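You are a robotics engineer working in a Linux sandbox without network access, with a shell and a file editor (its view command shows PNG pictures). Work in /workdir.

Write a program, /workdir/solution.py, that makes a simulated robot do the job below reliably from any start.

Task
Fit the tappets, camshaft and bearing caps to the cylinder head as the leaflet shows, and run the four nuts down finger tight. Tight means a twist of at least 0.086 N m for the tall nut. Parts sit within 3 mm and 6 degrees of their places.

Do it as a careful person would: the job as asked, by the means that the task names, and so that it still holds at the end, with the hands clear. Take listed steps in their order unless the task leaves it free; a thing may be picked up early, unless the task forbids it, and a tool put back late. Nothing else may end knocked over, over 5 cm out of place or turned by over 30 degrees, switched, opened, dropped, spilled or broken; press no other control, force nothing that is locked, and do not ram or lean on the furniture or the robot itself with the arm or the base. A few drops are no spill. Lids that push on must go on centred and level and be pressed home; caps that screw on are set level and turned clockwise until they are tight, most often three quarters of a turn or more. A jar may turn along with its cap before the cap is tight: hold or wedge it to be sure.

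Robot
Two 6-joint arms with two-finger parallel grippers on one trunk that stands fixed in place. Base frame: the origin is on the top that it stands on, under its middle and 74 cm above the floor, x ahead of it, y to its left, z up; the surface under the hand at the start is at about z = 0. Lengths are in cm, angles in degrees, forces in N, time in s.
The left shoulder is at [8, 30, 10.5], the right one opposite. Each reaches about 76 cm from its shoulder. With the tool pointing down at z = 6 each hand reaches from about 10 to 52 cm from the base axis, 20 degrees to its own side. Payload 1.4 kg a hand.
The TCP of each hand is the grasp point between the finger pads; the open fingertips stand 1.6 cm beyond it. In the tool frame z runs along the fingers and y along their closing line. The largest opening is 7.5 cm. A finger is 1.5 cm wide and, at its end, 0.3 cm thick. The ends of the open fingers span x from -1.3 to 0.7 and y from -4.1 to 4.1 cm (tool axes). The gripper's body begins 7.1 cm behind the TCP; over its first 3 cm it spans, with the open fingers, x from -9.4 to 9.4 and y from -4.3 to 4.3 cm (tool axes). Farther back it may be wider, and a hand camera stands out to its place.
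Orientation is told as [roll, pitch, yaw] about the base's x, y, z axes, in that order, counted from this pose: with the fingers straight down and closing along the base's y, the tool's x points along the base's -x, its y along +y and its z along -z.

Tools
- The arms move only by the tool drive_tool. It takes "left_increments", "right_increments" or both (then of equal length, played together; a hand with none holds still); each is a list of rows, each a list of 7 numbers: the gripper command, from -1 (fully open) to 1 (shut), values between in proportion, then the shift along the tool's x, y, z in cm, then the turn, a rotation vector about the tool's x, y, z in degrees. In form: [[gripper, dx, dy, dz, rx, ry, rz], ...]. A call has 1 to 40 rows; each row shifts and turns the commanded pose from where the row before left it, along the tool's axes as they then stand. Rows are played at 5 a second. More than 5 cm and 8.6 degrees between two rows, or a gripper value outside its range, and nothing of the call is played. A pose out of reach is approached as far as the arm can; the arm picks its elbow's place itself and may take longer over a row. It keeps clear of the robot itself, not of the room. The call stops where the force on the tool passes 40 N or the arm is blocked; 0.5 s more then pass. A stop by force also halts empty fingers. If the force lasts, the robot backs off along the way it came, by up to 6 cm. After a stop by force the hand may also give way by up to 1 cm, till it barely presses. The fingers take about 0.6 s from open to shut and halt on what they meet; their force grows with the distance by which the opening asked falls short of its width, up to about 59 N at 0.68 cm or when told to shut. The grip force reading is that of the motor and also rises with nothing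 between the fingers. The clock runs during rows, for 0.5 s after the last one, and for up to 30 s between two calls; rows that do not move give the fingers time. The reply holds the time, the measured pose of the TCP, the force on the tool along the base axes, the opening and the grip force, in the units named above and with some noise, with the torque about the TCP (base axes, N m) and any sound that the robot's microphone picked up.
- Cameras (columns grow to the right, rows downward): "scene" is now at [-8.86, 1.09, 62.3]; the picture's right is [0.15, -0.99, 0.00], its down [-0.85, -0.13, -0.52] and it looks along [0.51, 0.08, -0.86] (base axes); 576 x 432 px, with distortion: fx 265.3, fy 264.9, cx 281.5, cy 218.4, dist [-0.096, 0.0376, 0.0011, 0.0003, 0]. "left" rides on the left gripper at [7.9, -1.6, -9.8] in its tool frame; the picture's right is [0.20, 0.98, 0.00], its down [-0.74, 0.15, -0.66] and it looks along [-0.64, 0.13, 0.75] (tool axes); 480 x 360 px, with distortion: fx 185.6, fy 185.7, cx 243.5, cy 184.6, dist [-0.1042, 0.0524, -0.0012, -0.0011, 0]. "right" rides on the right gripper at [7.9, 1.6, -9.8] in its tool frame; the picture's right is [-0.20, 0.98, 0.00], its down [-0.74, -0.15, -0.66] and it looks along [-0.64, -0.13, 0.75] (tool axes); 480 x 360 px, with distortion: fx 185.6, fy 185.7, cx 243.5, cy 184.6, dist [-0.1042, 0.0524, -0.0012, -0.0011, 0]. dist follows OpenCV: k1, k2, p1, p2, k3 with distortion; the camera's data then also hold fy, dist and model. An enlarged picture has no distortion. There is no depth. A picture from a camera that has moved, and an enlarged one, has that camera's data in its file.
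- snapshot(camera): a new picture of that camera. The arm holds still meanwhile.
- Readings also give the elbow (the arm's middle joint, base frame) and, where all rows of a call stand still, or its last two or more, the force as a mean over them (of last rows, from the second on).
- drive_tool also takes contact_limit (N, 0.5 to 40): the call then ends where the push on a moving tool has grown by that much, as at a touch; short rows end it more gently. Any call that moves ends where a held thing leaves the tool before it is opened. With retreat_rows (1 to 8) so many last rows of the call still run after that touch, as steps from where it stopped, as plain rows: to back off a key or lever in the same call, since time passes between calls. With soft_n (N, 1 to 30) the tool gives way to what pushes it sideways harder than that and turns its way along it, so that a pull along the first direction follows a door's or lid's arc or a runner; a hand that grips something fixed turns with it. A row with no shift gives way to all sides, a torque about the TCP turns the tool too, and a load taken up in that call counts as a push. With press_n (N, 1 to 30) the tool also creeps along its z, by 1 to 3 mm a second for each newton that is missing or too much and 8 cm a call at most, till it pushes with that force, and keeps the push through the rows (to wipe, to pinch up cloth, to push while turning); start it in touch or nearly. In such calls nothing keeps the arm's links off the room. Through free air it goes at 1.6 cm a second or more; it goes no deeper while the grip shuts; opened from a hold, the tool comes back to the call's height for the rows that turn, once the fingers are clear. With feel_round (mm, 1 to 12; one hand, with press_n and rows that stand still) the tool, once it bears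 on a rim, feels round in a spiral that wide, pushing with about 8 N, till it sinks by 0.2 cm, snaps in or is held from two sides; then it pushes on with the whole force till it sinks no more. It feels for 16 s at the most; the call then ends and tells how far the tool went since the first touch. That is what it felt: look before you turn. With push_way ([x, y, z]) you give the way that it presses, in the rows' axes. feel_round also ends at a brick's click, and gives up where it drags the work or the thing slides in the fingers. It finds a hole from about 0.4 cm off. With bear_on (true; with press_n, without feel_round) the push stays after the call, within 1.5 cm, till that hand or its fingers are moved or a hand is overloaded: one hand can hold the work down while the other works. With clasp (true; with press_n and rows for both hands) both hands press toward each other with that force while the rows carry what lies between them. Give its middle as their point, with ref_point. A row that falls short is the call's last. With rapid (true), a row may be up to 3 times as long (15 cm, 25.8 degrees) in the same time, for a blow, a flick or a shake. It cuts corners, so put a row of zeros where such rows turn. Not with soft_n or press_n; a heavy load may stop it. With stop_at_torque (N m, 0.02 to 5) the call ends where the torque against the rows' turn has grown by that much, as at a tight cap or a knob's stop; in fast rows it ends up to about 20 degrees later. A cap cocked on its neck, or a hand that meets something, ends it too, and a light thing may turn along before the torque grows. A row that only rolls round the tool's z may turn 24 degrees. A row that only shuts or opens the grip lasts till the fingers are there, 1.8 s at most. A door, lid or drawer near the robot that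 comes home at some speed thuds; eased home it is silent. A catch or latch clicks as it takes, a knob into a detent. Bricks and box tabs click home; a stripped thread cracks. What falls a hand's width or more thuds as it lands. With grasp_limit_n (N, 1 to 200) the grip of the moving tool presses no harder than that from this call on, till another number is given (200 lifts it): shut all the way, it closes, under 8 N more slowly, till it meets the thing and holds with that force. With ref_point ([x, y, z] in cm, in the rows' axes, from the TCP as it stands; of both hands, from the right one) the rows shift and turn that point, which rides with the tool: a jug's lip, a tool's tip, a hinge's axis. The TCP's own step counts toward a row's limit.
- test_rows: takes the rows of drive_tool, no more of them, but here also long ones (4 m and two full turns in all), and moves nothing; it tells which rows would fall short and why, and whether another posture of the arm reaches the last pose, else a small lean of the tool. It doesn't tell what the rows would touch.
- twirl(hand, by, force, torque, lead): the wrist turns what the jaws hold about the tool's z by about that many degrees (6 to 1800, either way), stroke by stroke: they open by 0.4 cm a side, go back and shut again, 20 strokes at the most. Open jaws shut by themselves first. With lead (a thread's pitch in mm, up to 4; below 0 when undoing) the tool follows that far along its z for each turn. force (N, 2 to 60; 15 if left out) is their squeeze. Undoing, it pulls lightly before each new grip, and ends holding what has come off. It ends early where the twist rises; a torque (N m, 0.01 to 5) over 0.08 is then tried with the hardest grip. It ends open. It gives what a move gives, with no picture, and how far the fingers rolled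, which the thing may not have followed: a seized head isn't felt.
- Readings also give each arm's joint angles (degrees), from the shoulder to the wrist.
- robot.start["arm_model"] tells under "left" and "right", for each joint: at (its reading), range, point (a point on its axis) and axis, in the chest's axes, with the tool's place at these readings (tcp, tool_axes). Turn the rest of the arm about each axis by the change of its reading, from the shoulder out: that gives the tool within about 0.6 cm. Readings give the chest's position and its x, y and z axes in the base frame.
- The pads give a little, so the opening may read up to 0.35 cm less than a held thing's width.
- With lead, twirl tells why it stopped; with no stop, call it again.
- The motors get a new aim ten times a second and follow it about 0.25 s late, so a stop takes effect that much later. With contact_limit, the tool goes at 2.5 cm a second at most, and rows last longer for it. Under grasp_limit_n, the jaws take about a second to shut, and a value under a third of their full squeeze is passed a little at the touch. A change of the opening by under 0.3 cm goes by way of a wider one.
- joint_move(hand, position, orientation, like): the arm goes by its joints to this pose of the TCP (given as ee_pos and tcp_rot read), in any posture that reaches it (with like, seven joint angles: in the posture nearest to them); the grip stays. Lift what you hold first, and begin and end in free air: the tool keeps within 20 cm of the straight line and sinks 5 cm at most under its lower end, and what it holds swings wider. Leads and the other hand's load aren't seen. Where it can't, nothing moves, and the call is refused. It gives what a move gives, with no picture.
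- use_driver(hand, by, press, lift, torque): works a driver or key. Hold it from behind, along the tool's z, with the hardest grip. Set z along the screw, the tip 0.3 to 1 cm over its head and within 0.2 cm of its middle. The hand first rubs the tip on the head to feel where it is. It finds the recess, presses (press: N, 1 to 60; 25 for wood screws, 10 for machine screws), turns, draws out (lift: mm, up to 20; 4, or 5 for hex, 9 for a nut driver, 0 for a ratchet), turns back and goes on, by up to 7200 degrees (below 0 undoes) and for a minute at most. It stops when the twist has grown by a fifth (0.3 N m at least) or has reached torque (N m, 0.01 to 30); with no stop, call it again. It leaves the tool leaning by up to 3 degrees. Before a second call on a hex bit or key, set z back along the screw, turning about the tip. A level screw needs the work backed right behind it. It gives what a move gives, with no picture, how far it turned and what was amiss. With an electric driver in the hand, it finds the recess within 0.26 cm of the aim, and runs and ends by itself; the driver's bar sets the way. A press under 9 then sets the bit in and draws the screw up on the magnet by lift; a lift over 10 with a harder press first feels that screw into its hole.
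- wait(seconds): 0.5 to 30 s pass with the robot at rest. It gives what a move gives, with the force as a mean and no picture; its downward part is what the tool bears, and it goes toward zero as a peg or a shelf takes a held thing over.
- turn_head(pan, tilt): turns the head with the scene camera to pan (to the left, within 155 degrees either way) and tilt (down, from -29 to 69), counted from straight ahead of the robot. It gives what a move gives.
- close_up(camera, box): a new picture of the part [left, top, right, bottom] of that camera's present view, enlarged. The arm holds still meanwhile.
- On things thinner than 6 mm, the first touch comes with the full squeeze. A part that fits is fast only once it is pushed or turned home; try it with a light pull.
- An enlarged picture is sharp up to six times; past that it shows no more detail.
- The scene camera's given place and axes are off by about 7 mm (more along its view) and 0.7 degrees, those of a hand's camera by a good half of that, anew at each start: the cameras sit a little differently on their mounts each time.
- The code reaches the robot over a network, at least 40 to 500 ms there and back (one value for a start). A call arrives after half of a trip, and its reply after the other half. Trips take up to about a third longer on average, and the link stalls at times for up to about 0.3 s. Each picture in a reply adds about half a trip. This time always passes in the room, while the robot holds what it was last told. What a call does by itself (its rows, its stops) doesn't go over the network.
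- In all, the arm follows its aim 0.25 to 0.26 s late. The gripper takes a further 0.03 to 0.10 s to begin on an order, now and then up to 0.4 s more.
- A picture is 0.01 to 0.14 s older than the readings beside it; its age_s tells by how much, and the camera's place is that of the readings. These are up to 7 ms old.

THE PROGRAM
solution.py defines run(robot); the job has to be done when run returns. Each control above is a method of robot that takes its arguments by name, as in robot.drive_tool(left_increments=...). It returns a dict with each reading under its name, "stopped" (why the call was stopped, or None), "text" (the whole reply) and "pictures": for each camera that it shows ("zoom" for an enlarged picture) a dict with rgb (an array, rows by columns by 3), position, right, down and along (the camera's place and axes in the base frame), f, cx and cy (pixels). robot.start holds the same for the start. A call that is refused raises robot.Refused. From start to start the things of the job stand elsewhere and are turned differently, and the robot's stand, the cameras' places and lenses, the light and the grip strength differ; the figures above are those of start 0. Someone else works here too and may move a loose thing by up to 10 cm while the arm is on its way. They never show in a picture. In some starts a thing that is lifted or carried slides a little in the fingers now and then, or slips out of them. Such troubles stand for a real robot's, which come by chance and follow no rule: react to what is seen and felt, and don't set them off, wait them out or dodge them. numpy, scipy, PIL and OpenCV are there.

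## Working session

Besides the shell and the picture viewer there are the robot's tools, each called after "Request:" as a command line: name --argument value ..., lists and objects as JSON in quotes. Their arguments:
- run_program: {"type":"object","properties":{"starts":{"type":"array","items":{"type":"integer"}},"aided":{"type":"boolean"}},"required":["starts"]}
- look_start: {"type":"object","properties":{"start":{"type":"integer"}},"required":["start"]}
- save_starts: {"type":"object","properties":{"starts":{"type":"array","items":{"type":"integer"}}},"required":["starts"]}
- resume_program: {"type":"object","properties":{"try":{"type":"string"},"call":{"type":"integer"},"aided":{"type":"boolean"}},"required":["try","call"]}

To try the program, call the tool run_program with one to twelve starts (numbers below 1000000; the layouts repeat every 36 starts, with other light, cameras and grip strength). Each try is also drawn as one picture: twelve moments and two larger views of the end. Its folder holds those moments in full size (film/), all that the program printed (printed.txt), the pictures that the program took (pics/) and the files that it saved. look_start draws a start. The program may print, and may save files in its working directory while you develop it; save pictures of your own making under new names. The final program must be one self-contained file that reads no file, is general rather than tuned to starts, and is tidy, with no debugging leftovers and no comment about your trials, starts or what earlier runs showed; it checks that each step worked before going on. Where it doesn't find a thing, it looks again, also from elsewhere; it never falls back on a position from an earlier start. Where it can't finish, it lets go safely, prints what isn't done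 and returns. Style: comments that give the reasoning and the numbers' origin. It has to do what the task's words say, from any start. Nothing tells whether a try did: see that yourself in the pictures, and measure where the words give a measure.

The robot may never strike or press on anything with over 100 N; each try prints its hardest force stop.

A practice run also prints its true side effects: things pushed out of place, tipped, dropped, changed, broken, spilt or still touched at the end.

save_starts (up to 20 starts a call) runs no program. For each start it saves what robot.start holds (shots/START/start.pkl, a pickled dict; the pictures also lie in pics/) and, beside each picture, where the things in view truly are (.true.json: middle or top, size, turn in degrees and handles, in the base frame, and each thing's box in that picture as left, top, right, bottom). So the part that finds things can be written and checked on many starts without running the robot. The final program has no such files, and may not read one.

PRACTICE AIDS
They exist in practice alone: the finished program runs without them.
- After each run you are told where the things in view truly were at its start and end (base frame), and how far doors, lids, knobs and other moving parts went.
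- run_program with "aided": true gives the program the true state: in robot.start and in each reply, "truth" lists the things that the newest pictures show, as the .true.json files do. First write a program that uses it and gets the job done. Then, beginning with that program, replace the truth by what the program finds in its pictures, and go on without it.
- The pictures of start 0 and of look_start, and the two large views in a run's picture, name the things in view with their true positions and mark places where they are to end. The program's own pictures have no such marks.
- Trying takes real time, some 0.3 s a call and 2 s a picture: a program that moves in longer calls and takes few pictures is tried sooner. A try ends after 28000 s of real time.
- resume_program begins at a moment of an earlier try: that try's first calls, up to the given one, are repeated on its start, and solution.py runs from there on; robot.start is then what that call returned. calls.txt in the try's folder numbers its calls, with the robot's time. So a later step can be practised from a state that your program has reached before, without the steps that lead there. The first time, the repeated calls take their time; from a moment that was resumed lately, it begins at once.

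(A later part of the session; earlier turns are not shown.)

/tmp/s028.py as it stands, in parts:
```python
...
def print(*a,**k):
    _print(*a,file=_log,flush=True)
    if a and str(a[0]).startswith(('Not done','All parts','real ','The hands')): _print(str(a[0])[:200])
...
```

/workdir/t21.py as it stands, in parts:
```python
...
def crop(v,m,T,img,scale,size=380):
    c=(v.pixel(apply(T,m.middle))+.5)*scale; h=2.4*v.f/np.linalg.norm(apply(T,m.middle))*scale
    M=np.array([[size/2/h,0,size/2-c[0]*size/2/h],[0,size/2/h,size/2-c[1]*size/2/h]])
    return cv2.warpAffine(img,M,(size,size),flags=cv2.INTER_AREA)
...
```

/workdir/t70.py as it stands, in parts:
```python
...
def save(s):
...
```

```bash
cd /workdir && python3 - <<'E'
import glob, os
from PIL import Image, ImageDraw
dirs = sorted(glob.glob('runs/035_start*')) + sorted(glob.glob('runs/036_start*'))
W,H=480,330
sheet=Image.new('RGB',(4*W,4*H))
for i,d in enumerate(dirs):
    p=sorted(glob.glob(d+'/film/11_*.png'))[0]
    im=Image.open(p).convert('RGB')
    w,h=im.size
    im=im.crop((int(w*.22),int(h*.22),int(w*.78),int(h*.22+w*.56*H/W))).resize((W,H),Image.LANCZOS)
    ImageDraw.Draw(im).text((4,4),d.split('_')[-1],fill=(255,255,0))
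    sheet.paste(im,((i%4)*W,(i//4)*H))
sheet.save('ends_16.png'); print(w,h)
E
```

```text
640 400
```

View /workdir/ends_16.png

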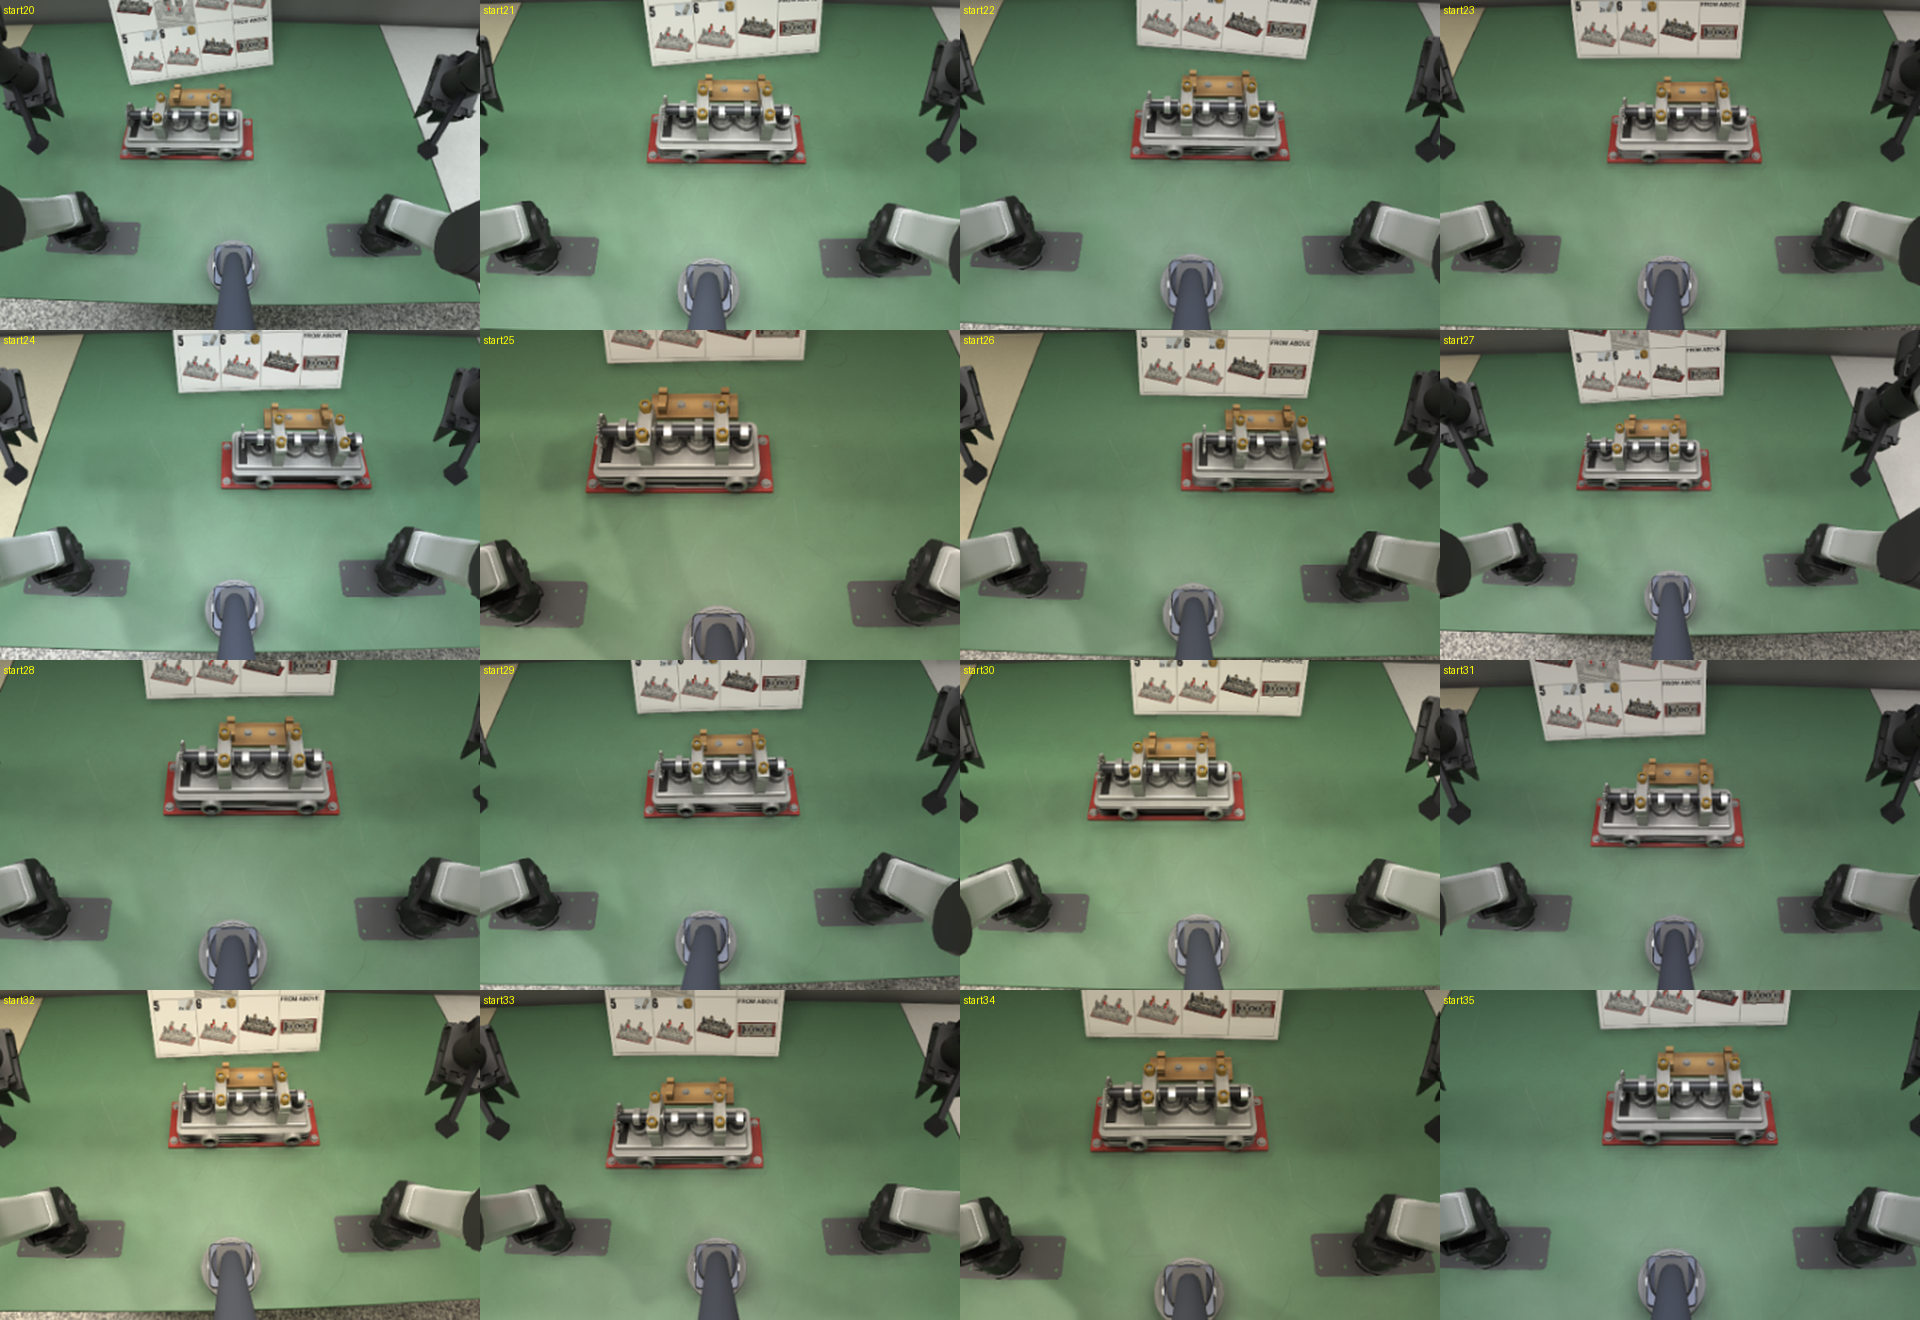

